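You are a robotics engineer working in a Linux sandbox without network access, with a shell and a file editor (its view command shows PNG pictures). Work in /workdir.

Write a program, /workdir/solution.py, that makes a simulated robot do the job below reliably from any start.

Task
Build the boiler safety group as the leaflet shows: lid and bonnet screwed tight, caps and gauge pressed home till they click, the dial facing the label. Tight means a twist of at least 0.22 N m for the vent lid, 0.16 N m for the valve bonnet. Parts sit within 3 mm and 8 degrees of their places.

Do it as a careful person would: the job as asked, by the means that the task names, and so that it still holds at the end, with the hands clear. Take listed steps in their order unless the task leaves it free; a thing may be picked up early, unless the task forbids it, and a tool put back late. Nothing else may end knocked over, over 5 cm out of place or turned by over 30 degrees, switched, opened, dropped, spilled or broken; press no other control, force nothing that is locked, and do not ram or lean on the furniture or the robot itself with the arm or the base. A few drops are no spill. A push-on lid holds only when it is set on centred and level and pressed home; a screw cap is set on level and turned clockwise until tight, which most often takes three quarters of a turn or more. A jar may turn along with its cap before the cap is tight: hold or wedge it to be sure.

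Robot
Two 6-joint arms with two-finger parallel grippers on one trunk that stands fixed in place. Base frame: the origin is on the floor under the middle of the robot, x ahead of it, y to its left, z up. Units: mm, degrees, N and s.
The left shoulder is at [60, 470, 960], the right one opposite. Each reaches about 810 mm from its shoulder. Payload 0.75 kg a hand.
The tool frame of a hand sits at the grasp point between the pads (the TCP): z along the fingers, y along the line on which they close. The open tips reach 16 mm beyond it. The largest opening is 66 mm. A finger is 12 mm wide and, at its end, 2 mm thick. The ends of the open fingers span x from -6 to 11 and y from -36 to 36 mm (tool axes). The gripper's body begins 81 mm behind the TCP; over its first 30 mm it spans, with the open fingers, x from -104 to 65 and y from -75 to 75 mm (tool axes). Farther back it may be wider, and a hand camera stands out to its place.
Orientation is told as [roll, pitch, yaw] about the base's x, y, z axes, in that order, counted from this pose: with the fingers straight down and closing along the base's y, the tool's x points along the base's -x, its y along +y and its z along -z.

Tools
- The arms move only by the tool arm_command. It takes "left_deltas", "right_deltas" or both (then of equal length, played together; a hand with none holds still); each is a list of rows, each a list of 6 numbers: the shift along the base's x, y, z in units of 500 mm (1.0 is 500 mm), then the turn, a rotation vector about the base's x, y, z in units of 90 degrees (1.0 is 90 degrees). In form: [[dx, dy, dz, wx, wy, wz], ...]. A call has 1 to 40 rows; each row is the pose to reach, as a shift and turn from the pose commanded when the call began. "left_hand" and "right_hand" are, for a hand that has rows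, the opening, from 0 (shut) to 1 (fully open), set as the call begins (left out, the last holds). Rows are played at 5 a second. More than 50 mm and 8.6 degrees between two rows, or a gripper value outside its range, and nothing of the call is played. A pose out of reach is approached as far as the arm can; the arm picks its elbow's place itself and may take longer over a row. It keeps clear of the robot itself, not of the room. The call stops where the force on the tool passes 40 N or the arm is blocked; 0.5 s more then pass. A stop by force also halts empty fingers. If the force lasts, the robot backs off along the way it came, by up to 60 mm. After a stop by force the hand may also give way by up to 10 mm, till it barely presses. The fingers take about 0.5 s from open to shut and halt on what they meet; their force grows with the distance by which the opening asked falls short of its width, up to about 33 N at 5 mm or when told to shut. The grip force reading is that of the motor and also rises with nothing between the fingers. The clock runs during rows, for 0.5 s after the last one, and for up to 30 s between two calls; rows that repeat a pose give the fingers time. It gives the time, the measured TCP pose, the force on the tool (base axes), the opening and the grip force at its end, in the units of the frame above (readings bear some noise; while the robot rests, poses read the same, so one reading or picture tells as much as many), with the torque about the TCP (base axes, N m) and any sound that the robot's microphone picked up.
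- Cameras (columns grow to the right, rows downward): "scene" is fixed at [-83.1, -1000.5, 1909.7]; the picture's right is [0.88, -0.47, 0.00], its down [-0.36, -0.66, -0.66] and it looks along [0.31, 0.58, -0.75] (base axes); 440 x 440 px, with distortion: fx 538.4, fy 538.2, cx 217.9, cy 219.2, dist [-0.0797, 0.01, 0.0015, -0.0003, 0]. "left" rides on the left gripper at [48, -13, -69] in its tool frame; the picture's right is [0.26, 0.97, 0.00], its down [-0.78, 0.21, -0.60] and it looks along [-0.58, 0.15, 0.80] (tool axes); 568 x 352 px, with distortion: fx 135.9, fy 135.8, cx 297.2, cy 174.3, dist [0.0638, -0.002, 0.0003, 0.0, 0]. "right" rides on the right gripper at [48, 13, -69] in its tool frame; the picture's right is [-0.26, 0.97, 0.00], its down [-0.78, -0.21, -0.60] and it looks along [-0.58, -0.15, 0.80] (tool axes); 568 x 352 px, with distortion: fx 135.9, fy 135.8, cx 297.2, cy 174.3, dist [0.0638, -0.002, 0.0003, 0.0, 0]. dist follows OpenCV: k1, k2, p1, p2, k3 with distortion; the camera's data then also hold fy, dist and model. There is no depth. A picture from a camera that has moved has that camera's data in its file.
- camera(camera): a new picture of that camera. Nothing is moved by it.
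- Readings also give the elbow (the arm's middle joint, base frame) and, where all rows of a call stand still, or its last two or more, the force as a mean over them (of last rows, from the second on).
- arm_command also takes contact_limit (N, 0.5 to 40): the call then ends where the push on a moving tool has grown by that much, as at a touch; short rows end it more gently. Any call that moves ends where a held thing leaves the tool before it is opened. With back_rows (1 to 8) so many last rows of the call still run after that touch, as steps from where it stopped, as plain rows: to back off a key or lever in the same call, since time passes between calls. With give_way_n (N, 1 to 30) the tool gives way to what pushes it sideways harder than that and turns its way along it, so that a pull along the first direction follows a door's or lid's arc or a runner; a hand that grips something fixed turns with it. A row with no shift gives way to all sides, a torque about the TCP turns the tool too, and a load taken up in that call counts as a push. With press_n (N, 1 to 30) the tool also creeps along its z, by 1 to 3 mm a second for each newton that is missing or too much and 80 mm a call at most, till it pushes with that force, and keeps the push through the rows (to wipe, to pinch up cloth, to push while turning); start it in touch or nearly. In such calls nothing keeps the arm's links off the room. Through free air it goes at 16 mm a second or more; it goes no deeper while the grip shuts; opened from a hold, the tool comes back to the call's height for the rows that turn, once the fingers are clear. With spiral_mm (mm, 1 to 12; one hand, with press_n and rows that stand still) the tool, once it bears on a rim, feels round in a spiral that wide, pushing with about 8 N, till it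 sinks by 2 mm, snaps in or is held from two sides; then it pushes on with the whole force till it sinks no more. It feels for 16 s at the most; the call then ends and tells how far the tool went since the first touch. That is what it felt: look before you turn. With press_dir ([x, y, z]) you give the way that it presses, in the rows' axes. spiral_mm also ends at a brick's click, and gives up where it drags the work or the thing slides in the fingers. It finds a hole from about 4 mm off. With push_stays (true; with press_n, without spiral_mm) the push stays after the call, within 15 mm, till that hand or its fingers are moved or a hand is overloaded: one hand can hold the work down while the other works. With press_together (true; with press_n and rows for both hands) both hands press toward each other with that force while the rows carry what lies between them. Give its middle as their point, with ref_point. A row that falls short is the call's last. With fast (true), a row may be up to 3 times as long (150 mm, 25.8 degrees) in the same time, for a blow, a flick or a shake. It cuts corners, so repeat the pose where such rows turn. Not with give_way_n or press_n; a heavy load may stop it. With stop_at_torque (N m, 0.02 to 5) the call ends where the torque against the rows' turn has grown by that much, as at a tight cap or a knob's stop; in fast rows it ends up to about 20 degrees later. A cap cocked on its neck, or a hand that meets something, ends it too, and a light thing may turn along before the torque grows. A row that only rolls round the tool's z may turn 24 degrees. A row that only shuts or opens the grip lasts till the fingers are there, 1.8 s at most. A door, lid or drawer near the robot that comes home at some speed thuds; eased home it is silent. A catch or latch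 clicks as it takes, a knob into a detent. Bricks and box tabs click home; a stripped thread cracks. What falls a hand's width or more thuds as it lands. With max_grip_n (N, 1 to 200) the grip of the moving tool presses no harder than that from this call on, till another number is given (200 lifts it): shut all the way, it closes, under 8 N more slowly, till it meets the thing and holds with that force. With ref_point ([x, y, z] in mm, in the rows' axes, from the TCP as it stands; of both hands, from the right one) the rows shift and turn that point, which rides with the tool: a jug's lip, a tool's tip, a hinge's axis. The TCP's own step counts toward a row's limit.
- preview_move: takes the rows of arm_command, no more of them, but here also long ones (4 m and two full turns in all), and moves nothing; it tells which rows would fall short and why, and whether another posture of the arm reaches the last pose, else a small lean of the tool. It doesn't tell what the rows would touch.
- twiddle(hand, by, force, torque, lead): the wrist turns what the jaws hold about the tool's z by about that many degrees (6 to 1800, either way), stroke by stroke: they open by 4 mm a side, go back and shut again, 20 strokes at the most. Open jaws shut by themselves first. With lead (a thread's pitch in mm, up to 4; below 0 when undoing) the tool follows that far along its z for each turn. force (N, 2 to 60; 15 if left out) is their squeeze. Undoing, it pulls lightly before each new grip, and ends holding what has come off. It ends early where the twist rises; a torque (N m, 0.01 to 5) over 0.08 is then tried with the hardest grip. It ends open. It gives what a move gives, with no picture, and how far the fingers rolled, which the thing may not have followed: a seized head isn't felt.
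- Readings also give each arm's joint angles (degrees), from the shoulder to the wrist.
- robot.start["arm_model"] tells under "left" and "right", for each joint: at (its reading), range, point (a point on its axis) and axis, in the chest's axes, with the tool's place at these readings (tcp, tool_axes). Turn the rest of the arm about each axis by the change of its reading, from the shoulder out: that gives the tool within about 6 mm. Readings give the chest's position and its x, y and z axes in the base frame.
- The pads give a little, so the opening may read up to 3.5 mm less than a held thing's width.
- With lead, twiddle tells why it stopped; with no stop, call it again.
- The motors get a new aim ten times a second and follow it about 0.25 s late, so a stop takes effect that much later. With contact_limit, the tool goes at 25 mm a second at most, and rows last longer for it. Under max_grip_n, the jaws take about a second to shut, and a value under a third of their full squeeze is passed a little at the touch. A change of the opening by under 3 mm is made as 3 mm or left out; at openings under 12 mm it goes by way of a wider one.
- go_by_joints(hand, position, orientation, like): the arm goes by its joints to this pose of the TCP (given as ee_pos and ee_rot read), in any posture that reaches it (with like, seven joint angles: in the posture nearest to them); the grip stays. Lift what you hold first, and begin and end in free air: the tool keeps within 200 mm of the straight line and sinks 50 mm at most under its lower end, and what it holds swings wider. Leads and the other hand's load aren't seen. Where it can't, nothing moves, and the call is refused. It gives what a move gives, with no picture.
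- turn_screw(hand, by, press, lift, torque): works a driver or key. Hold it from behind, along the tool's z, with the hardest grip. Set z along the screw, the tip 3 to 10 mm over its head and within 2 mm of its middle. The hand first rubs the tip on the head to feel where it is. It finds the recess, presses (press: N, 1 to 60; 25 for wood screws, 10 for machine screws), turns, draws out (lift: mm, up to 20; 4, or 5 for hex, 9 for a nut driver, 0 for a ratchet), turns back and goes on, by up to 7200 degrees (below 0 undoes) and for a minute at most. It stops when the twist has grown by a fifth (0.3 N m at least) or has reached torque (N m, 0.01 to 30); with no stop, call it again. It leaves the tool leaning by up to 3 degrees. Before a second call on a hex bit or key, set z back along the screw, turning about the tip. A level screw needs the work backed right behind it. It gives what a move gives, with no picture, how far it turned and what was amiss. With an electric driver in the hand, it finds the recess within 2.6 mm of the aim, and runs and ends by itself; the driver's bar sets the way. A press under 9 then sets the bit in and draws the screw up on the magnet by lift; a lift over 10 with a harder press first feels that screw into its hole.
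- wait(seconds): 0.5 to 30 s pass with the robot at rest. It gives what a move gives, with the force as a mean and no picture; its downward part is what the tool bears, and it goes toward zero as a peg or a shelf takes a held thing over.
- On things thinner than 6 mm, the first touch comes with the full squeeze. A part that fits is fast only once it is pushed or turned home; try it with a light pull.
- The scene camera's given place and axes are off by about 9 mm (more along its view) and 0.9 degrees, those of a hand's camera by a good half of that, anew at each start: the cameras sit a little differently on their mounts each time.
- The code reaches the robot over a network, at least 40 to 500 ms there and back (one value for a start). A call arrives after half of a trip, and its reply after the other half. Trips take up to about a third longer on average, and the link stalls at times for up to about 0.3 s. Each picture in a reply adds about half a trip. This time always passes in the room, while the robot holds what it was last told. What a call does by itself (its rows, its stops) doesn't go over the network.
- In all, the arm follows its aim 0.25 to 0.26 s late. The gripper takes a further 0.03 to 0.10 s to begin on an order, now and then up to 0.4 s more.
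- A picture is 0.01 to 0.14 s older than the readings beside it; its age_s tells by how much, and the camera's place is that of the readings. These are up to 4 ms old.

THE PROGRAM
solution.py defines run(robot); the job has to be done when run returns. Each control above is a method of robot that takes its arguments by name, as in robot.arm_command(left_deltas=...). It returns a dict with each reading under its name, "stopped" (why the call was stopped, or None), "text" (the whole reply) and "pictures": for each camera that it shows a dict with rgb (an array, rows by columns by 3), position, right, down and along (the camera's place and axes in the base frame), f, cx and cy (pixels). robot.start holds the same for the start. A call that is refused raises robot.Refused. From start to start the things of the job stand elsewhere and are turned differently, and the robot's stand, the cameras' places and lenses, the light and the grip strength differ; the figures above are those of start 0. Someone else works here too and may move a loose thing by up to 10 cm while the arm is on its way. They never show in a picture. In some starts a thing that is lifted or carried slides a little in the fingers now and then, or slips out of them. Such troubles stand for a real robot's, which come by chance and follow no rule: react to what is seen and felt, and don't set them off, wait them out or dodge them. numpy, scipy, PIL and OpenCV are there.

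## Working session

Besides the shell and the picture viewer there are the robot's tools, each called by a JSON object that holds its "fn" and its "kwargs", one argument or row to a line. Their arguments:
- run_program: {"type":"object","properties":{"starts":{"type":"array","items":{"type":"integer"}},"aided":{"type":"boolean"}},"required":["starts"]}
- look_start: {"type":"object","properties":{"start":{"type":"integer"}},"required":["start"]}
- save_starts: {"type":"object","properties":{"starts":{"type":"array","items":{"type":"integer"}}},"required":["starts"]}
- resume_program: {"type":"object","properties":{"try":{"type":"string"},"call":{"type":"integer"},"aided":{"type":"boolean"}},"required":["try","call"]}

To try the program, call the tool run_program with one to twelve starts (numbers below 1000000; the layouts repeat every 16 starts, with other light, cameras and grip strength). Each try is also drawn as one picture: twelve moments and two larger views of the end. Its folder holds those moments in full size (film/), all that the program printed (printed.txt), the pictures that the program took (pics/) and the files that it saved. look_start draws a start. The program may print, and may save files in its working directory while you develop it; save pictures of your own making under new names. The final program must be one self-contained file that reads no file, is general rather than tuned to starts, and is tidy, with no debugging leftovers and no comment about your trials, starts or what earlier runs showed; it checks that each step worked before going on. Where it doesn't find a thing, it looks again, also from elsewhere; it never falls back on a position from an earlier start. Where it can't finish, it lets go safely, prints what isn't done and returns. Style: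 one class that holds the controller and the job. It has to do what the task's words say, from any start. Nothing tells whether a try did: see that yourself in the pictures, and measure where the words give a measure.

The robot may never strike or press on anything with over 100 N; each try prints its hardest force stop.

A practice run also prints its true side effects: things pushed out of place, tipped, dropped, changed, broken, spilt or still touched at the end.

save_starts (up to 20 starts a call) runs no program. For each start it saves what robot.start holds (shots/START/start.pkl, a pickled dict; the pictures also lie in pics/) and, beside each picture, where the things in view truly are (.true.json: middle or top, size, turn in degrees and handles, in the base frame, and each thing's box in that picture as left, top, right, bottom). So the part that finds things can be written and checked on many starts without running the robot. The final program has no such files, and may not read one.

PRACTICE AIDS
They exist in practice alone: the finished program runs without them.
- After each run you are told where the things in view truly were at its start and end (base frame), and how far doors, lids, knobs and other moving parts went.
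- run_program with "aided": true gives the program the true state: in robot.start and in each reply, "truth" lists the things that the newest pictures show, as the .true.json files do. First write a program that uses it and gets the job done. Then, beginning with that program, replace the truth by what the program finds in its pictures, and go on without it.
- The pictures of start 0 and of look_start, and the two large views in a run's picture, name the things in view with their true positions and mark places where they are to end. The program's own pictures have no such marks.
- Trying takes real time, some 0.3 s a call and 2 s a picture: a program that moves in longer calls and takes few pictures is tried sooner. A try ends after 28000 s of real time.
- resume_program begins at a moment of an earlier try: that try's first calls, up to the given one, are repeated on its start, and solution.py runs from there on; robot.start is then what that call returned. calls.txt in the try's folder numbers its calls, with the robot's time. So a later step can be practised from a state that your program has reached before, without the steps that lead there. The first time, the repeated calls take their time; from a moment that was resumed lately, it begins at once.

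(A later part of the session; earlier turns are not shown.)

```bash
cd /workdir/src; cat k_robot.py
```

```text
# ------------------------------------------------------------------------------------------------- the builder

class Trouble(Exception):
    """A step did not work out."""


class SafetyGroupBuilder:
    TRAVEL_HEIGHT = 215.
    MODEL_NOISE = variance(.45, .1)
    SURVEY_PLACES = ((120, 450), (150, 250), (130, 60), (-120, 120), (-120, 400))

    def __init__(self, robot):
        self.robot = robot
        self.arms = [Item(side=side, sign=sign, errors=np.zeros(20), offset=np.zeros(6), play=np.zeros(6), load=None,
                          balance=np.array([5.15, .01, -.27]), mount=None, rays=None)
                     for side, sign in (('left', 1), ('right', -1))]
        self.layout = self.rough_layout = np.array([480., 0, 732, 0])
        self.clicks = 0
        self.read(robot.start)
        for arm in self.arms:
            arm.drawn_mount = invert(self.read_tool(arm)) @ self.read_camera(robot.start['pictures'][arm.side])
        self.prior = np.diag(np.r_[80, 80, 4, 15, ARM_ERROR_SPREAD, ARM_ERROR_SPREAD] ** -2.)
        self.doubt = np.linalg.inv(self.prior)
        self.sightings, self.views = [], []
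        self.stand, self.stand_pushed = Item(**vars(STAND)), False
        self.parts = {part.name: part for part in make_parts()}

    # ------------------------------------------------------------------------------------------------ readings

    def read(self, reply):
        """Takes in a reply. The joints are fitted to both their own readings and the tool's."""
        self.reply = reply
        self.clicks += 'snap' in reply['text']
        for arm in self.arms:
            joints = np.delete(reply[arm.side + '_joint angles'], 2) * [-arm.sign, 1, 1, -arm.sign, 1, -arm.sign]
            axes = Rotation.from_euler('xyz', reply[arm.side + '_ee_rot'], degrees=True).as_matrix() * [-1, 1, -1]
            tools = links(joints + np.vstack([np.zeros(6), .01 * np.eye(6)]))[-1]
            weight = np.repeat([.15, 1], 3)
            slope = gap(tools[1:], tools[0]) / .01 * weight
            miss = gap(pose(reply[arm.side + '_ee_pos'] - SHOULDERS[arm.side], axes), tools[0]) * weight
            arm.joints = joints + np.linalg.solve(slope @ slope.T + np.eye(6), slope @ miss)
            arm.opening = reply[arm.side + '_gripper_width']
            arm.force = reply[arm.side + '_force'] @ spin(2, self.layout[3])[:3, :3]

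    @staticmethod
    def read_tool(arm):
        return pose(SHOULDERS[arm.side]) @ links(arm.joints)[-1]

    @staticmethod
    def read_camera(picture):
        left, _, right = np.linalg.svd(np.c_[picture['right'], picture['down'], picture['along']])
        return pose(picture['position'], left @ right)

    def tool(self, arm, joints=None):
        """The true pose of the tool in the work frame."""
        return nudge(true_tool(arm.side, arm.joints if joints is None else joints, arm.errors, self.layout), arm.offset)

    def joints_at(self, arm, tool):
        shoulder, tip = arm_frames(arm.side, arm.errors, self.layout)
        return joints_for(invert(shoulder) @ nudge(tool, -arm.offset) @ invert(tip), arm.errors[12:14]) - arm.errors[:6]

    def shoulder(self, arm):
        return arm_frames(arm.side, arm.errors, self.layout)[0][:3, 3]

    def outward(self, arm, place):
        """The azimuth from the shoulder to a place."""
        return heading(place - self.shoulder(arm))

    # -------------------------------------------------------------------------------------------------- moving

    @staticmethod
    def stride(path, step, turn_step):
        """The length of each leg of a joint path, in steps of the given shift or turn."""
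        tools = links(path)[-1]
        moves = gap(tools[1:], tools[:-1])
        return np.maximum(np.linalg.norm(moves[:, :3], axis=1) / step, np.linalg.norm(moves[:, 3:], axis=1) / turn_step)

    def send(self, arm, commands, opening=None, **options):
        """Plays joint commands, given without sag, as rows. Returns whether all of them were played."""
        commands = np.vstack([arm.joints + arm.play, commands])
        parts = np.ceil(self.stride(commands, 45, 7.8) / (3 if options.get('fast') else 1) + 1e-9).astype(int)
        commands = np.vstack([np.linspace(a, b, n + 1)[1:] for a, b, n in zip(commands, commands[1:], parts)])
        for first in range(0, len(commands), 40):
            chunk = np.vstack([arm.joints + arm.play, commands[first:first + 40]])
            tools = links(chunk - joint_sag(np.vstack([arm.joints, chunk[1:]])))[-1]
            options[arm.side + '_deltas'] = (gap(tools[1:], tools[0]) / ([500] * 3 + [90] * 3)).tolist()
            if opening is not None:
                options[arm.side + '_hand'] = float(np.clip(opening / MAX_OPENING, 0, 1))
            self.read(self.robot.arm_command(**options))
            arm.play = chunk[-1] - arm.joints
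            if 'commanded pose is now the measured' in self.reply['text']:
                arm.play = joint_sag(arm.joints)
            if self.reply['stopped']:
                return False
        return True

    def follow(self, arm, path, hold=1, free=True, share=1, push=0, **options):
        """Follows joint positions, leading each joint by a share of its play and by what it yields under a push
        downward. In free air, what is left over is learnt."""
        band = joint_play(arm.joints)
        lead, place, commands = np.clip(arm.play / band, -1, 1), arm.joints, []
        for joints, band in zip(path, joint_play(path)):
            moves = abs(joints - place) > .02
            lead, place = np.where(moves, share * np.sign(joints - place), lead), np.where(moves, joints, place)
            commands.append(joints + lead * band)
        commands = np.array(commands + commands[-1:] * hold)
        if push:
            yielding = joint_torques(commands, -push * Z, links(commands)[-1][:, :3, 3]) / JOINT_STIFFNESS
            commands += yielding * np.minimum(np.arange(1, len(commands) + 1) / 3, 1)[:, None]
        done = self.send(arm, commands, **options)
        if done and free:
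            arm.play = lead * band
        return done

    def paced(self, arm, path, step, turn_step):
        """Rows along a joint path that start and end gently."""
        path = np.vstack([arm.joints, path])
        length = np.r_[0, np.cumsum(self.stride(path, step, turn_step) + 1e-9)]
        count = int(np.ceil(length[-1] + 1))
        pace = np.cumsum(np.minimum(np.minimum(np.arange(count) + .8, np.arange(count)[::-1] + .35), 1))
        return np.array([np.interp(pace / pace[-1] * length[-1], length, column) for column in path.T]).T

    def line(self, arm, start, goal):
        """Joint positions along a straight line, pulled in where it is out of reach."""
        tools = nudge(start, np.linspace(0, 1, 13)[1:, None] * gap(goal, start))
        return np.clip(self.joints_at(arm, tools), JOINT_LOW - 2, JOINT_HIGH + .5)

    def slide(self, arm, goal, step=25, **options):
        """A straight move; step is the length of a row."""
        path = self.paced(arm, self.line(arm, self.tool(arm), goal), step, min(step / 2, 6))
        return self.follow(arm, path, **options)

    def travel(self, arm, goal, **options):
        """Up, across above everything on the board, and down."""
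        start = self.tool(arm)
        moves = gap(goal, start)
        if np.linalg.norm(moves[:2]) < 25 and np.linalg.norm(moves[3:]) < 15:
            path = self.line(arm, start, goal)
        else:
            arm.offset = np.zeros(6)
            start = self.tool(arm)
            above = [rise(max(self.TRAVEL_HEIGHT - tool[2, 3], 0)) @ tool for tool in (start, goal)]
            up, down = self.line(arm, start, above[0]), self.line(arm, goal, above[1])[::-1]
            across = self.tool(arm, np.linspace(up[-1], down[0], 25))
            across[:, 2, 3] = np.maximum(across[:, 2, 3], self.TRAVEL_HEIGHT)
            across = np.clip(self.joints_at(arm, across), JOINT_LOW - 2, JOINT_HIGH + .5)
            path = np.vstack([up, across, down, self.joints_at(arm, goal)])
        if not self.follow(arm, self.paced(arm, path, 55, 13), hold=2, fast=True, **options):
            raise Trouble(f'the {arm.side} arm was stopped on its way')

    def steer(self, arm, goal, point, tolerance, tries=4):
        """Trims a point of the tool toward its place in the goal pose. The joints stick, so it takes a few tries."""
        for _ in range(tries):
            miss = carry(goal, point) - carry(self.tool(arm), point)
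            if np.hypot(*miss[:2]) < tolerance and abs(miss[2]) < 2 * tolerance:
                break
            miss[2] *= abs(miss[2]) > 1.2 * tolerance
            self.follow(arm, self.joints_at(arm, pose(miss) @ self.tool(arm))[None], share=.75)

    def set_fingers(self, arm, opening, rows=2, **options):
        self.send(arm, np.tile(arm.joints + arm.play, (rows, 1)), opening, **options)

    def park_pose(self, arm):
        joints = np.array([-8. * arm.sign, -15, 112, 0, 80, 0])
        return self.tool(arm, joints)

    def park(self, arm):
        if abs(self.joints_at(arm, self.park_pose(arm)) - arm.joints).max() > 5:
            self.travel(arm, self.park_pose(arm))

    def make_way(self, arm):
        self.park(self.arms[arm is self.arms[0]])

    # ------------------------------------------------------------------------------------------------- looking

    def snap(self, arm):
        """A picture from a hand's camera, placed as the arm's model says."""
        picture = self.robot.camera(camera=arm.side)['pictures'][arm.side]
        joints = joints_for(pose(-SHOULDERS[arm.side]) @ self.read_camera(picture) @ invert(arm.drawn_mount))
        arm.play, arm.joints = arm.play + arm.joints - joints, joints
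        rgb = picture['rgb'].astype(np.float32)
        view = Item(arm=arm, rgb=rgb, joints=joints, opening=arm.opening, distortion=np.array(picture['dist'], float),
                    focal=np.array([picture['f'], picture['fy']]), centre=np.array([picture['cx'], picture['cy']]),
                    hidden=np.zeros(rgb.shape[:2], np.uint8), shares=None)
        arm.balance = view.balance = board_colour(log_colour(cv2.blur(rgb, (3, 3))), arm.balance * [0, 1, 1] + 5.15 * X)
        if arm.mount is None:
            arm.mount = camera_mount([view], arm.drawn_mount)
        view.camera = self.tool(arm) @ arm.mount
        height, width = view.hidden.shape
        if arm.rays is None:
            arm.rays = sight_lines(view, mesh(np.arange(.5, height, 2), np.arange(.5, width, 2))[:, ::-1].copy())
        fingers = behind_fingers(arm.mount[:3, 3], arm.rays @ arm.mount[:3, :3].T, arm.opening)
        view.hidden = cv2.dilate(np.kron(fingers.reshape(height // 2, -1), np.ones((2, 2))).astype(np.uint8),
                                 np.ones((5, 5)))
        view.hidden[:3] = view.hidden[-3:] = view.hidden[:, :3] = view.hidden[:, -3:] = 1
        return view

    def world(self):
        """Everything whose place is known."""
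        for arm in self.arms:
            if arm.load:
                arm.load.pose = self.tool(arm) @ arm.load.grip
        for part in self.fitted():
            part.pose = self.stand.pose @ part.seat
        return [BOARD, self.stand] + [part for part in self.parts.values() if part.pose is not None]

    def fitted(self):
        return [part for part in self.parts.values() if part.seat is not None]

    def camera_model(self, arm, joints):
        """Camera poses at the joint positions, and their derivatives by the layout and both arms' errors."""
        own = np.r_[:4, np.arange(20) + (4 if arm is self.arms[0] else 24)]
        values = np.r_[self.layout, arm.errors] + np.vstack([np.zeros(24), .01 * np.eye(24)])[:, None]
        cameras = true_tool(arm.side, joints, values[..., 4:], values[..., :4]) @ arm.mount
        slopes = np.zeros((len(joints), 6, 44))
        slopes[..., own] = gap(cameras[1:], cameras[0]).transpose(1, 2, 0) / .01
        return cameras[0], slopes

    def calibrate(self):
        """Fits the stand's place and both arms' errors to all camera poses that were measured so far."""
        for _ in range(4 if len(self.sightings) < 8 else 1):
            values = np.r_[self.layout, self.arms[0].errors, self.arms[1].errors]
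            firmness, pull = self.prior.copy(), self.prior @ (np.r_[self.rough_layout, np.zeros(40)] - values)
            for arm in self.arms:
                own = [sighting for sighting in self.sightings if sighting.side == arm.side]
                if not own:
                    continue
                cameras, slopes = self.camera_model(arm, np.array([sighting.joints for sighting in own]))
                for sighting, camera, slope in zip(own, cameras, slopes):
                    miss = gap(sighting.pose, camera)
                    weight = 1 / (1 + miss @ sighting.information @ miss / 30) if sighting.used else 1
                    firmness += weight * slope.T @ sighting.information @ slope
                    pull += weight * slope.T @ (sighting.pull + sighting.information @ miss)
            self.doubt = np.linalg.inv(firmness)
            self.layout, self.arms[0].errors, self.arms[1].errors = np.split(values + self.doubt @ pull, [4, 24])
        self.sightings[-1].used = True

    def locate(self, view):
        """Finds a view's true camera pose from the board and the stand, and learns from it."""
        arm, world = view.arm, self.world()
        (camera,), (slope,) = self.camera_model(arm, view.joints[None])
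        spread = slope @ self.doubt @ slope.T + self.MODEL_NOISE

        def measure(frame, radius):
            view.camera = frame
            found = []
            for body in (BOARD, self.stand):
                edges = contour(view, body, world, 2.5 if radius < 5 else 5)
                found.append((-edge_motion(edges, frame[:3, 3]), *find_edges(view, edges, radius)))
            return map(np.concatenate, zip(*found))
        rough = np.sqrt(np.trace(spread[3:, 3:])) > 1
        fit = align(camera, spread, measure, (30, 22, 16, 12, 8, 6, 4, 3, 2, 2) if rough else (5, 3, 2))
        view.camera, view.support = fit.pose, fit.support
        if fit.support * fit.count > (150 if rough else 40) and fit.support > .35:
            soften = np.linalg.inv(np.eye(6) + fit.information @ self.MODEL_NOISE)
            self.sightings.append(Item(side=arm.side, joints=view.joints, pose=fit.pose, used=False,
                                       information=soften @ fit.information, pull=soften @ fit.pull))
            self.calibrate()
        elif rough:
            return False
        else:
            view.camera = camera
        arm.offset = gap(view.camera @ invert(arm.mount), true_tool(arm.side, view.joints, arm.errors, self.layout))
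        self.views = self.views[-23:] + [view]
        return True

    def look(self, arm):
        view = self.snap(arm)
        if self.stand_pushed:
            fit_body(self.stand, [view], self.world(), variance([4, 4, .01], [.01, .01, 2]), (12, 8, 5, 3, 2))
            self.stand_pushed = False
        if not self.locate(view):
            raise Trouble('the stand is not where it was seen')
        return view

    def lookout(self, arm, place, distance, turned=0):
        """The free and reachable tool pose from which the camera looks most steeply at a place, past the fingers."""
        azimuth, lean, ahead, back = mesh([-40, -20, 0, 20, 40], range(-20, 61, 5), range(-15, 30, 5), [0, 40, 80]).T
        tools = aim(place, self.outward(arm, place) + turned + azimuth, lean)
        sight = (tools @ spin(1, -ahead))[:, :3, 2]
        tools[:, :3, 3] += place - (distance + back[:, None]) * sight - carry(tools, arm.drawn_mount[:3, 3])
        points = carry(tools, np.vstack([finger_points(MAX_OPENING)[::3], hand_points(arm.sign)]))
        blocked = headroom(widened(heights(self.world() + [NEIGHBOURS]), 24), points) < 25
        cost = abs(lean + ahead) + abs(ahead) * .4 + abs(azimuth) * .3 + back * .4
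        return tools[np.argmin(cost + 1e3 * blocked + 500 * (joint_room(self.joints_at(arm, tools)) < 4))]

    def look_at(self, arm, place, distance, turned=0):
        self.make_way(arm)
        self.travel(arm, self.lookout(arm, np.asarray(place, float), distance, turned), opening=MAX_OPENING)
        return self.look(arm)

    def find_bearings(self):
        """Finds the stand, calibrates both arms and their cameras against it and looks over the bench."""
        for arm in self.arms:
            self.park(arm)
        for arm in self.arms:
            views = []
            for shift in ((0, 60), (60, 0), (-60, 120), (0, -60)):
                self.travel(arm, self.lookout(arm, np.array([shift[0], arm.sign * shift[1], 0]), 360), opening=MAX_OPENING)
                views.append(self.snap(arm))
                if not self.sightings:
                    found, score = find_stand(views[-1])
                    if score < .08:
                        continue
                    place = carry(pose(self.layout[:3]) @ spin(2, self.layout[3]), np.r_[found[:2], 0])
                    self.layout = self.rough_layout = np.r_[place, self.layout[3] + found[2]]
                if self.locate(views[-1]):
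                    break
            else:
                raise Trouble('the stand was not found')
            for x, y, distance, turned in ((0, 40, 230, 35), (40, 130, 260, -35), (30, 310, 250, 0)):
                views.append(self.look_at(arm, (x, arm.sign * y, 0), distance, arm.sign * turned))
                arm.mount = camera_mount(views, arm.drawn_mount)
                self.calibrate()
            for x, y in self.SURVEY_PLACES:
                self.look_at(arm, (x, arm.sign * y, 0), 260)
            self.park(arm)
```

```bash
cd /workdir/src; cat l_find.py m_plan.py
```

```text
    # ------------------------------------------------------------------------------------------- finding parts

    def others(self, part):
        return [body for body in self.world()[1:] if body is not part]

    def coloured(self, views):
        for view in views:
            if view.shares is None:
                view.shares = material_shares(view, self.world()[:2] + self.fitted())
        return views

    def nearest_arm(self, place):
        return min(self.arms, key=lambda arm: np.linalg.norm(place - self.shoulder(arm)))

    def spot(self, part, views, mistakes=()):
        """Takes the best match in the pictures as a part's rough pose, but none that has proved wrong."""
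        for score, frame in candidates(self.coloured(views), part, self.others(part)):
            part.pose = frame
            if score > .25 and all(np.linalg.norm(middle_of(part) - place) > 20 for place in mistakes):
                return True
        part.pose = None
        return False

    def survey(self):
        """Finds each part roughly, the distinct ones first, so that they are not taken for the others."""
        for name in ('fibre washer', 'valve cap', 'vent lid', 'pressure gauge', 'valve bonnet', 'float',
                     'valve spindle', 'spring', 'spring collar', 'vent cap'):
            self.spot(self.parts[name], self.views)

    def search(self, part, near, mistakes):
        """Looks over the bench for a part, starting from the given place."""
        places = mesh([-110, 20, 140], [-430, -290, -150, 0, 150, 290, 430], [0])
        for turned in (0, 50):
            for place in sorted(places, key=lambda place: np.linalg.norm(place - near)):
                arm = self.nearest_arm(place)
                if self.spot(part, [self.look_at(arm, place, 250, turned * arm.sign)], mistakes):
                    return
        raise Trouble(f'the {part.name} is nowhere to be seen')

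    def refine(self, part, views):
        """Fits a resting part to the pictures and tells how well it matches them."""
        uneven = on_step(middle_of(part), part.size) or abs(lowest_of(part) - floor_at(middle_of(part))) > 2
        spread = variance(3, 7) if uneven else variance([2.5, 2.5, .3], [.7, .7, 5])
        fit_body(part, views, self.world(), spread, (4, 3, 2, 2))
        frame = pose(-middle_of(part)) @ part.pose
        middles = middle_of(part) + mesh([-.5, .5], [-.5, .5], [0])
        return np.mean([silhouette_scores(view, part, frame[None], middles).max() for view in self.coloured(views)])

    def find(self, part):
        """Measures a loose part's pose from close by, from two sides."""
        mistakes, place = [], 0 * Z
        for _ in range(6):
            if part.pose is None:
                self.search(part, place, mistakes)
            place = middle_of(part)
            views = [self.look_at(self.nearest_arm(place), place, 150, turned) for turned in (-35, 35)]
            found = [(self.refine(part, views) + .02, part.pose)]
            for _, part.pose in candidates(views, part, self.others(part))[:2]:
                found.append((self.refine(part, views), part.pose))
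            score, part.pose = max(found, key=lambda pair: pair[0])
            self.note('find', part, [round(s, 2) for s, _ in found], views=views)
            if score > .45 and np.linalg.norm(middle_of(part) - place) < 30:
                return
            mistakes.append(place)
            self.spot(part, views[-1:], mistakes)
        raise Trouble(f'the {part.name} could not be made out')

    # ------------------------------------------------------------------------------------------------ planning

    def obstacles(self, but):
        """Height maps of everything but a part, widened by three margins."""
        top = heights([BOARD, NEIGHBOURS] + self.others(but))
        return [widened(top, margin) for margin in (2, 6, 10)]

    def rate(self, arm, tools, widths, maps):
        """How awkward it is to open the fingers at each tool pose and rise from it; infinite where it can't be."""
        cost = np.full(len(tools), np.inf)
        fit = np.flatnonzero((tools[:, 2, 2] < -np.cos(np.radians(61))) & (abs(tools[:, 2, 1]) < .6))
        for lift in (25, 0):
            joints = self.joints_at(arm, rise(lift) @ tools[fit]) if len(fit) else np.zeros((0, 6))
            fit, joints = fit[joint_room(joints) > 1], joints[joint_room(joints) > 1]
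        for share in np.array_split(np.arange(len(fit)), len(fit) // 2000 + 1):
            q, tool, width = joints[share], tools[fit[share]], widths[fit[share]]
            fingers = carry(tool, np.hstack([finger_points(self.opened(width)), finger_points(width, 0)]))
            tight, loose = headroom(maps[0], fingers), headroom(maps[1], fingers)
            hand = headroom(maps[2], carry(tool, hand_points(arm.sign)))
            lean = np.degrees(np.arctan2(-tool[:, 2, 0], -tool[:, 2, 2]))
            cost[fit[share]] = (np.where((tight > .7) & (hand > 4), 0, np.inf) + 4 * (loose < .7)
                                + np.maximum(4 - tight, 0) + .25 * np.maximum(20 - hand, 0)
                                + .1 * np.maximum(11 - joint_room(q), 0) ** 2 + .2 * np.maximum(40 - q[:, 4], 0)
                                + .1 * np.maximum(65 - q[:, 2], 0) + ((lean - 12) / 20) ** 2 + 30 * abs(tool[:, 2, 1]))
        return cost

    @staticmethod
    def opened(width):
        return np.minimum(width + 13, MAX_OPENING)

    @staticmethod
    def equivalents(part, frame):
        """The poses that look the same as the given one."""
        if not part.round:
            return frame[None]
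        level = heading(frame[2, :2]) if abs(frame[2, 2]) < .99 else 0
        return frame @ spin(2, level + np.arange(0, 360, 10.))

    def options(self, grips, poses, maps):
        """For each arm and grip, the cost of the best of the given part poses, and which one that is. The lower
        a pose, the better."""
        tools = (poses[:, None] @ invert(grips.pose)).reshape(-1, 4, 4)
        cost = np.array([self.rate(arm, tools, np.tile(grips.width, len(poses)), maps) for arm in self.arms])
        cost = cost.reshape(2, len(poses), -1) + .25 * (poses[:, 2, 3:] - poses[:, 2, 3].min())
        return cost.min(1), cost.argmin(1)

    def stopovers(self, part):
        """Poses in which a part can be left for a new grip: on free patches of the board, or in its socket."""
        top = heights([BOARD] + self.others(part))
        room = cv2.distanceTransform(np.uint8(abs(top) < .1), cv2.DIST_L2, 3) * MAP_STEP
        frames, yaws = [], np.arange(0, 360, 30.)
        for arm in self.arms:
            places = mesh(np.arange(-80, 100, 10), arm.sign * np.arange(150, 340, 10), [0])
            free = room[tuple(((places[:, :2] - MAP_CORNER) / MAP_STEP).astype(int).T)]
            reach = np.linalg.norm(places - self.shoulder(arm), axis=1)
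            place = places[np.argmax(np.minimum(free, part.size + 40) - .1 * abs(reach - 480))]
            for tilt in {0, part.tilts[-1]} if part.round else (-90,):
                turned = spin(2, yaws[:None if tilt else 1]) @ spin(1, tilt) @ rise(-part.height / 2)
                frames += list(pose(place - carry(turned[0], part.hull)[:, 2].min() * Z) @ turned)
        return frames + ([] if part.round else list(self.stand.pose @ pose(SOCKET + 64 * Z) @ spin(2, yaws)))

    def plan(self, part, goals):
        """The next move of a part: to one of the goal poses if any grip allows it, else to a stopover on the way."""
        maps, here = self.obstacles(part), self.equivalents(part, part.pose)
        start, first = self.options(part.grips, here, maps)
        start += part.grips.cost
        stops, worth = [goals], [0.]
        rated = [self.options(part.grips, goals, maps)]
        if (start + rated[0][0]).min() > 45:
            stops += [self.equivalents(part, frame) for frame in self.stopovers(part)]
            rated += [self.options(part.grips, poses, maps) for poses in stops[1:]]
        cost = np.array([cost for cost, _ in rated])
        for _ in range(4):
            onward = (cost + np.reshape(worth, (-1, 1, 1))).min(0) + part.grips.cost
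            worth = np.r_[0, 25 + (cost[1:] + onward).min((1, 2))]
        total = start + cost + worth[:, None, None]
        stop, k, g = np.unravel_index(total.argmin(), total.shape)
        if not np.isfinite(total.min()):
            raise Trouble(f'neither hand can take the {part.name} where it has to go')
        return Item(arm=self.arms[k], grip=part.grips.pose[g], width=part.grips.width[g], start=here[first[k, g]],
                    end=stops[stop][rated[stop][1][k, g]], final=stop == 0, cost=total.min())
```

```bash
cd /workdir/dev; cat rec.py xh.py L.py x3.py m.py t.py f3.py; ls /workdir/runs | tr '\n' ' '
```

```text
import pickle as _pk, os as _os, time as _tm, traceback as _tb
np.set_printoptions(precision=2,suppress=True,linewidth=200)
class Rec:
    def __init__(s,robot):
        s.r=robot; s.start=robot.start; s.Refused=robot.Refused; s.n=0; s.f=open('log.pkl','wb'); s.truth={}; s.keep('start',{},robot.start)
    def keep(s,name,k,r):
        for t in r.get('truth',[]): s.truth[t['name']]=t
        d=dict(r); d['pictures']={h:dict(p,rgb=cv2.imencode('.png',p['rgb'])[1]) for h,p in r.get('pictures',{}).items()}
        _pk.dump((name,k,d),s.f); s.f.flush()
    def __getattr__(s,name):
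        def call(**k):
            r=getattr(s.r,name)(**k); s.n+=1; s.keep(name,k,r); return r
        return call
def readlog(path):
    out=[]; f=open(path,'rb')
    while 1:
        try: name,k,d=_pk.load(f)
        except (EOFError,_pk.UnpicklingError): return out
        out.append((name,k,d))
def unpack(d): return dict(d,pictures={h:dict(p,rgb=cv2.imdecode(p['rgb'],1)) for h,p in d['pictures'].items()})
class Replay:
    class Refused(Exception): pass
    def __init__(s,path,n=0):
        s.log=readlog(path); s.start=unpack(s.log[0][2]); s.n=n; s.truth={}
        for _,_,d in s.log[:n+1]:
            for t in d.get('truth',[]): s.truth[t['name']]=t
    def __getattr__(s,name):
        def call(**k):
            s.n+=1
            if s.n>=len(s.log) or s.log[s.n][0]!=name: raise StopIteration(f'replay ends at {s.n}: wants {name}')
            r=unpack(s.log[s.n][2])
            for t in r.get('truth',[]): s.truth[t['name']]=t
            return r
        return call
def save_state(b,name):
    d=dict(vars(b)); r=d.pop('robot'); d['views']=[Item(**dict({k:x for k,x in vars(v).items() if k!='shares'},shares=None,rgb=v.rgb.astype(np.uint8))) for v in d['views']]
    _pk.dump((d,r.n,r.truth),open(name+'.pkl','wb')); print('STATE',name,'call',r.n,'t',b.reply['clock'])
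def load_state(cls,robot,path):
    d,n,truth=_pk.load(open(path,'rb')); b=cls.__new__(cls); b.__dict__.update(d); b.robot=robot; robot.n=n; robot.truth.update(truth)
    for v in b.views: v.rgb=v.rgb.astype(np.float32)
    return b

def tplace(b,name):
    T=b.robot.truth; S=np.array(T['safety group stand']['centre']); t=T[name]
    return np.array([t['centre'][0]-S[0],t['centre'][1]-S[1],t['foot_top_z'][0]-732])
def fit_part(b,part,views,spread,radii=(5,3,2)):
    world=b.world()
    def measure(frame,radius):
        part.pose=frame; found=[]
        for v in views:
            e=contour(v,part,world,1.5); found.append((edge_motion(e,frame[:3,3]),*find_edges(v,e,radius)))
        return map(np.concatenate,zip(*found))
    fit=align(part.pose,spread,measure,radii); part.pose=fit.pose; return fit
def snapshot(b,v,part,name,half=45):
    P=carry(part.pose,part.height/2*Z); e=v.camera[:3,3]; z=unit(P-e); x=unit(np.cross(z,Z)); y=np.cross(z,x); D=np.linalg.norm(P-e); n=300
    g=np.linspace(-half,half,n); im=sample(v.rgb.astype(np.uint8),project(v,P+g[None,:,None]*x+g[:,None,None]*y),cv2.INTER_CUBIC,0)[...,::-1].copy()
    w=b.world()
    for body in (part,STAND):
        r=contour(v,body,w,2).point-e; u=np.c_[r@x,r@y]/(r@z)[:,None]*D
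        for a in (u+half)/(2*half)*(n-1):
            if abs(a).max()<5000: cv2.circle(im,tuple(np.round(a*8).astype(int)),6,(255,0,255),-1,cv2.LINE_AA,3)
    cv2.putText(im,name,(3,14),0,.45,(255,255,255),1); cv2.imwrite('dbg_%03d.png'%b.robot.n,im)
def reach(b,arm,place,az=0,least=0):
    for lean in range(least,50,3):
        g=aim(place,b.outward(arm,place)+az,lean)
        if joint_room(b.joints_at(arm,np.array([g,rise(30)@g]))).min()>6: break
    return g,lean
def steer(b,arm,goal,point,tol=.7,tries=8):
    for i in range(tries):
        e=carry(goal,point)-carry(b.tool(arm),point)
        if np.hypot(*e[:2])<tol and abs(e[2])<1.2: break
        b.slide(arm,goal,step=4)
    return i,carry(goal,point)-carry(b.tool(arm),point)
def inhand(b,arm,tag=''):
    v=b.look(arm); part=arm.load; T=b.tool(arm); R=np.kron(np.eye(2),T[:3,:3]); g0=part.grip
    fit=fit_part(b,part,[v],R@variance([2,.3,2],[.5,3,.5])@R.T); part.grip=invert(T)@fit.pose
    print('  inhand',tag,gap(part.grip,g0),'sup %.2f'%fit.support,fit.count,'open',arm.opening); snapshot(b,v,part,tag)
def truth_all(b):
    for n,p in b.parts.items():
        if p.pose is None and n in b.robot.truth: p.pose=pose(tplace(b,n))
def pick(b,name,P,yaws=np.arange(0,360,10.)):
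    part=b.parts[name]; m=b.plan(part,pose(P)@spin(2,yaws)); arm=m.arm; part.pose=m.start; g=m.start@invert(m.grip)
    for a in b.arms:
        if a is not arm: b.park(a)
    b.travel(arm,rise(40)@g,opening=b.opened(m.width),max_grip_n=part.squeeze); v=b.look(arm); p0=part.pose
    fit=fit_part(b,part,[v],variance([1,1,.1],.1)); print(name,arm.side,'lean %.0f'%angle_between(g[:3,2],-Z),'fit',gap(part.pose,p0)[:3],'sup %.2f'%fit.support); snapshot(b,v,part,name)
    g=part.pose@invert(m.grip)
    b.slide(arm,rise(5)@g,step=10); s1=steer(b,arm,rise(5)@g,0*Z,1,3); s2=steer(b,arm,g,0*Z,1.3,3); b.set_fingers(arm,0,rows=6)
    T=b.tool(arm); grip=invert(T)@part.pose; c=invert(m.grip)[:3,3]; grip=nudge(grip,np.r_[0,0,0,swing(grip[:3,1],m.grip[:3,1])]); grip[1,3]=m.grip[1,3]; part.grip=grip; arm.load=part
    print('  steer',s1[0],s2,'shut',arm.opening,b.reply[arm.side+'_finger_force'],arm.force)
    b.slide(arm,rise(30)@T,step=10); return arm,m
def over(b,arm,m,z,tag='over'):
    g=pose([*m.end[:2,3],z],m.end[:3,:3])@invert(arm.load.grip)
    b.travel(arm,rise(20)@g); b.slide(arm,g,step=8); inhand(b,arm,tag)
def goal_for(b,arm,place):
    p=b.tool(arm)@arm.load.grip
    return pose(place,turn(swing(p[:3,2],Z))@p[:3,:3])@invert(arm.load.grip)
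def where(b,arm): return (b.tool(arm)@arm.load.grip)[:3,3]
def release(b,arm,width):
    part=arm.load; part.pose=b.tool(arm)@part.grip; b.set_fingers(arm,min(width+14,66),rows=3); arm.load=None; b.slide(arm,rise(45)@b.tool(arm),step=12)
    v=b.look(arm); t=b.robot.truth[part.name]; part.pose=pose(tplace(b,part.name)); print('  left at',tplace(b,part.name),t['tilt'],t['foot_top_z']); snapshot(b,v,part,'left')
def tr(b,name):
    t=b.robot.truth[name]; s=b.robot.truth['safety group stand']; return f"{np.array(t['centre'])-[*s['centre'][:2],732]} yaw {t['yaw']} tilt {t['tilt']} {t['foot_top_z'][0]-732} stand {s['centre'][:2]} {s['yaw']}"
def arcs(b,part,P,width,hold):
    maps=b.obstacles(part); best=None
    for arm in b.arms:
        az=b.outward(arm,P)+np.arange(-150,151,5.)
        for lean in range(0,50,5):
            tools=aim(P+hold*Z,az,lean)@pose((-2.4,0,-6)); c=b.rate(arm,tools,np.full(len(az),width),maps)
            ok=np.r_[False,c<14,False]; e=np.flatnonzero(ok[1:]!=ok[:-1]).reshape(-1,2)
            for i,j in e:
                score=min((j-1-i)*5,140)-lean*.8
                if best is None or score>best[0]: best=(score,arm,lean,az[i],az[j-1])
    return best[1:]
def twist(b,arm,P,angle,down=0,**k):
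    T=b.tool(arm); n=int(abs(angle)/3)+2; f=np.linspace(0,1,n+1)[1:]
    tools=pose(P-np.outer(np.minimum(f*4,1),down*Z))@spin(2,angle*f)@pose(-P)@T
    path=b.paced(arm,b.joints_at(arm,tools),20,6); ok=b.follow(arm,path,**k); g=gap(b.tool(arm),T)
    return ok,g[5],(b.tool(arm)@invert(T)@pose(P))[:3,3]-P
def extra(b): return [l for l in b.reply['text'].split('\n') if not l.startswith(('left','right','chest','clock'))]
def stroke(b,arm,P,h,lean,a0,a1,dz,**k):
    G=aim(P+(h+dz)*Z,np.linspace(a0,a1,int(abs(a1-a0)/3)+2)[1:],lean)@pose((-2.4,0,-6)); T=b.tool(arm)
    ok=b.follow(arm,b.paced(arm,b.joints_at(arm,G),20,k.pop('rate',6)),**k); return ok,round(gap(b.tool(arm),T)[5],1)
def truth_stand(b):
    s=b.robot.truth['safety group stand']; k=b.robot.truth['safety group kit board']['centre']
    return pose([s['centre'][0]-k[0]+30,s['centre'][1]-k[1],0])@spin(2,s['yaw']+90)
def press(b,arm,force,rows=10,**k):
    b.read(b.robot.arm_command(**{arm.side+'_deltas':[[0]*6]*rows},press_n=force,press_dir=[0,0,-1],**k))
def down(b,arm,P,zs,name):
    for z in zs:
        b.slide(arm,goal_for(b,arm,P+z*Z),step=3,free=False); print(" ",z,(where(b,arm)-P).round(1),arm.force.round(),tr(b,name).split("stand")[0],*extra(b))
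        if where(b,arm)[2]>P[2]+z+3.5: break
import mk,pickle,glob,json,sys,time,os
open('/workdir/dev/_lib.py','w').write(mk.source())
from _lib import *
import _lib
sys.path.append('/workdir')
from tools_montage import montage
np.set_printoptions(precision=2,suppress=True,linewidth=200)
def oldviews():
    V=[]
    for c in pickle.load(open('cams.pkl','rb')):
        o=np.r_[c['S'][:2],732]; hid=c['hide'].astype(np.uint8); hid[:3]=hid[-3:]=1; hid[:,:3]=hid[:,-3:]=1
        V.append(Item(rgb=c['rgb'].astype(np.float32),balance=board_colour(log_colour(cv2.blur(c['rgb'],(3,3))),np.array([5.1,.01,-.29])),q=c['q'],camera=pose(c['t']-o,c['R']),focal=np.array([c['f'],c['fy']]),centre=np.array([c['cx'],c['cy']]),distortion=np.array(c['dist'],float),hidden=hid,side=c['h'],run=c['run'],truth=c['truth'],origin=o,w=c['w'],mount=pose(c['tm'],c['Rm']),read=pose(c['tp'],c['tR'])))
    return V
def crop(v,P,half,n=260,pts=None,w=None,gamma=1):
    P=np.array(P,float); e=v.camera[:3,3]; z=unit(P-e); x=unit(np.cross(z,Z)); y=np.cross(z,x); D=np.linalg.norm(P-e)
    g=np.linspace(-half,half,n); im=sample(np.ascontiguousarray(v.rgb).astype(np.uint8),project(v,P+g[None,:,None]*x+g[:,None,None]*y),cv2.INTER_CUBIC,0)[...,::-1].copy()
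    if gamma!=1: im=(255*(im/255.)**gamma).astype(np.uint8)
    if pts is not None:
        r=pts-e; u=np.c_[r@x,r@y]/(r@z)[:,None]*D
        for i,a in enumerate((u+half)/(2*half)*(n-1)):
            if abs(a).max()<5000: cv2.circle(im,tuple(np.round(a*8).astype(int)),8,(255,0,255) if w is None or w[i]>.3 else (255,255,0),-1,cv2.LINE_AA,3)
    return im
def full(v,pts=None,scale=2,w=None):
    im=cv2.resize(v.rgb[...,::-1].astype(np.uint8),None,fx=scale,fy=scale,interpolation=cv2.INTER_CUBIC)
    if pts is not None and len(pts):
        for i,u in enumerate(project(v,pts)):
            if abs(u).max()<3000: cv2.circle(im,tuple(np.round(((u+.5)*scale-.5)*8).astype(int)),7,(255,0,255) if w is None or w[i]>.3 else (255,255,0),-1,cv2.LINE_AA,3)
    return cv2.rotate(im,cv2.ROTATE_180)
def text(im,s,y=14): cv2.putText(im,s,(3,y),0,.45,(0,0,0),3); cv2.putText(im,s,(3,y),0,.45,(255,255,255),1); return im
exec(open('/workdir/dev/rec.py').read().replace("_pk.load(","_U("),globals())
class _Un(pickle.Unpickler):
    def find_class(s,m,n): return globals()[n] if m in('__main__','<run_path>','solution') else super().find_class(m,n)
def _U(f): return _Un(f).load()
class Dummy:
    class Refused(Exception): pass
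    def __init__(s): s.truth={}
def state(path):
    return load_state(SafetyGroupBuilder,Dummy(),'/workdir/runs/'+path+'.pkl')
def tmid(b,name):
    T=b.robot.truth; return np.array(T[name]['centre'])-[*T['safety group stand']['centre'][:2],732]
def surveyed(s):
    b=state(f'02{6 if s in (2,3,7,11,12) else 2}_start{s}/s1'); b.stand=Item(**vars(STAND)); b.parts={p.name:p for p in make_parts()}; b.views=[]
    for n,f in pickle.load(open('/workdir/dev/surv.pkl','rb'))[s].items(): b.parts[n].pose=f
    return b

def run(robot):
    r=Rec(robot); b=load_state(SafetyGroupBuilder,r,'/workdir/runs/026_start3/s1.pkl'); b.read(robot.start); arm=b.arms[1]; P=np.array([150,-600,0.]); out=[]
    pts=np.vstack([hand_points(arm.sign),finger_points(66)])
    for lean,roll in ((30,0),(58,0),(66,0),(75,0),(85,0),(70,20),(70,40),(70,60),(60,90),(70,-20),(70,-40),(70,-60),(60,-90),(50,-130),(50,-160),(50,130),(50,160)):
        g=aim(P,b.outward(arm,P),lean)@spin(2,roll); low=carry(g,pts)[:,2].min(); g=rise(BENCH_TOP-low)@g
        b.travel(arm,rise(35)@g,opening=66); b.slide(arm,rise(22)@g,step=6); ok=b.slide(arm,rise(-30)@g,step=4,contact_limit=9,free=False); T=b.tool(arm)
        k=carry(T,pts)[:,2].argmin(); print(lean,roll,ok,'d',-T[2,:3],'support %.1f'%(T[2,3]-BENCH_TOP),'model %.1f'%(T[2,3]-carry(T,pts)[k,2]),pts[k].round(),arm.force.round())
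        b.slide(arm,rise(40)@T,step=10)
import sys,glob,cv2,numpy as np
fs=sorted(glob.glob(f'/workdir/runs/{sys.argv[1]}/dbg_*.png'))[int(sys.argv[2]) if len(sys.argv)>2 else 0:][:20]; ims=[cv2.imread(f) for f in fs]; n=5
ims+=[ims[0]*0]*(-len(ims)%n); cv2.imwrite('/workdir/v/a.png',np.vstack([np.hstack(ims[i:i+n]) for i in range(0,len(ims),n)]))
from L import *
for s in map(int,sys.argv[1:]):
    b=surveyed(s)
    for n in ('valve bonnet','pressure gauge'):
        p=b.parts[n]; maps=b.obstacles(p); c,f=b.options(p.grips,b.equivalents(p,p.pose),maps); ok=np.isfinite(c); c=c+p.grips.cost
        k,g=np.unravel_index(c.argmin(),c.shape); T=b.equivalents(p,p.pose)[f[k,g]]@invert(p.grips.pose[g])
        print(s,n[-6:],'mid',middle_of(p).round(),'r %.0f'%min(np.linalg.norm((middle_of(p)-b.shoulder(a))[:2]) for a in b.arms),'axis %.0f'%heading(p.pose[:3,2]),'ok',ok.sum(1),'min %.0f'%c.min(),'w',p.grips.width[g],'lean %.0f roll %.2f'%(angle_between(T[:3,2],-Z),T[2,1]),b.joints_at(b.arms[k],T).round(),flush=True)
from L import *
ORDER=['fibre washer','valve cap','vent lid','pressure gauge','valve bonnet','float','valve spindle','spring','spring collar','vent cap']
for s in sys.argv[1:]:
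    b=state(f'022_start{s}/s1'); t0=time.time(); out=[]
    V=b.views
    for v in V: v.rays=v.arm.rays.reshape(176,284,3); v.shares=material_shares(v,[BOARD,STAND])
    t1=time.time()
    for n in ORDER:
        p=b.parts[n]; C=candidates(V,p,b.world()[1:]); P=tmid(b,n)
        if not C: out.append(f'{n[-7:]} NONE'); continue
        p.pose=C[0][1]; e=carry(p.pose,p.height/2*Z)-P; tilt=angle_between(p.pose[:3,2],Z); tt=b.robot.truth[n]['tilt']
        out.append(f"{n[-6:]} {C[0][0]:.2f}/{C[1][0] if len(C)>1 else 0:.2f}"+(f' @{C[1][1][:3,3].round()}' if len(C)>1 and C[1][0]>C[0][0]-.1 else '')+(f' ERR {e.round()}' if np.linalg.norm(e)>3.5 else '')+(f' TILT {tilt:.0f} {tt}' if abs(tilt-tt)>10 else ''))
    print(s,'%.0f+%.0f s'%(t1-t0,time.time()-t1),' | '.join(out),flush=True)
002_start1 003_start3 005_start3 006_start10 006_start12 006_start14 006_start15 006_start2 006_start8 007_start3 008_start11 008_start12 008_start3 009_start11 009_start3 010_start11 011_start11 012_start11 013_start11 014_start11 015_start11 016_start11 017_start11 018_start11 019_start11 020_start11 021_start11 022_start0 022_start1 022_start10 022_start13 022_start14 022_start15 022_start4 022_start5 022_start8 022_start9 023_start3 024_start3 025_start3 026_start11 026_start12 026_start2 026_start3 026_start6 026_start7 027_start3 
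```

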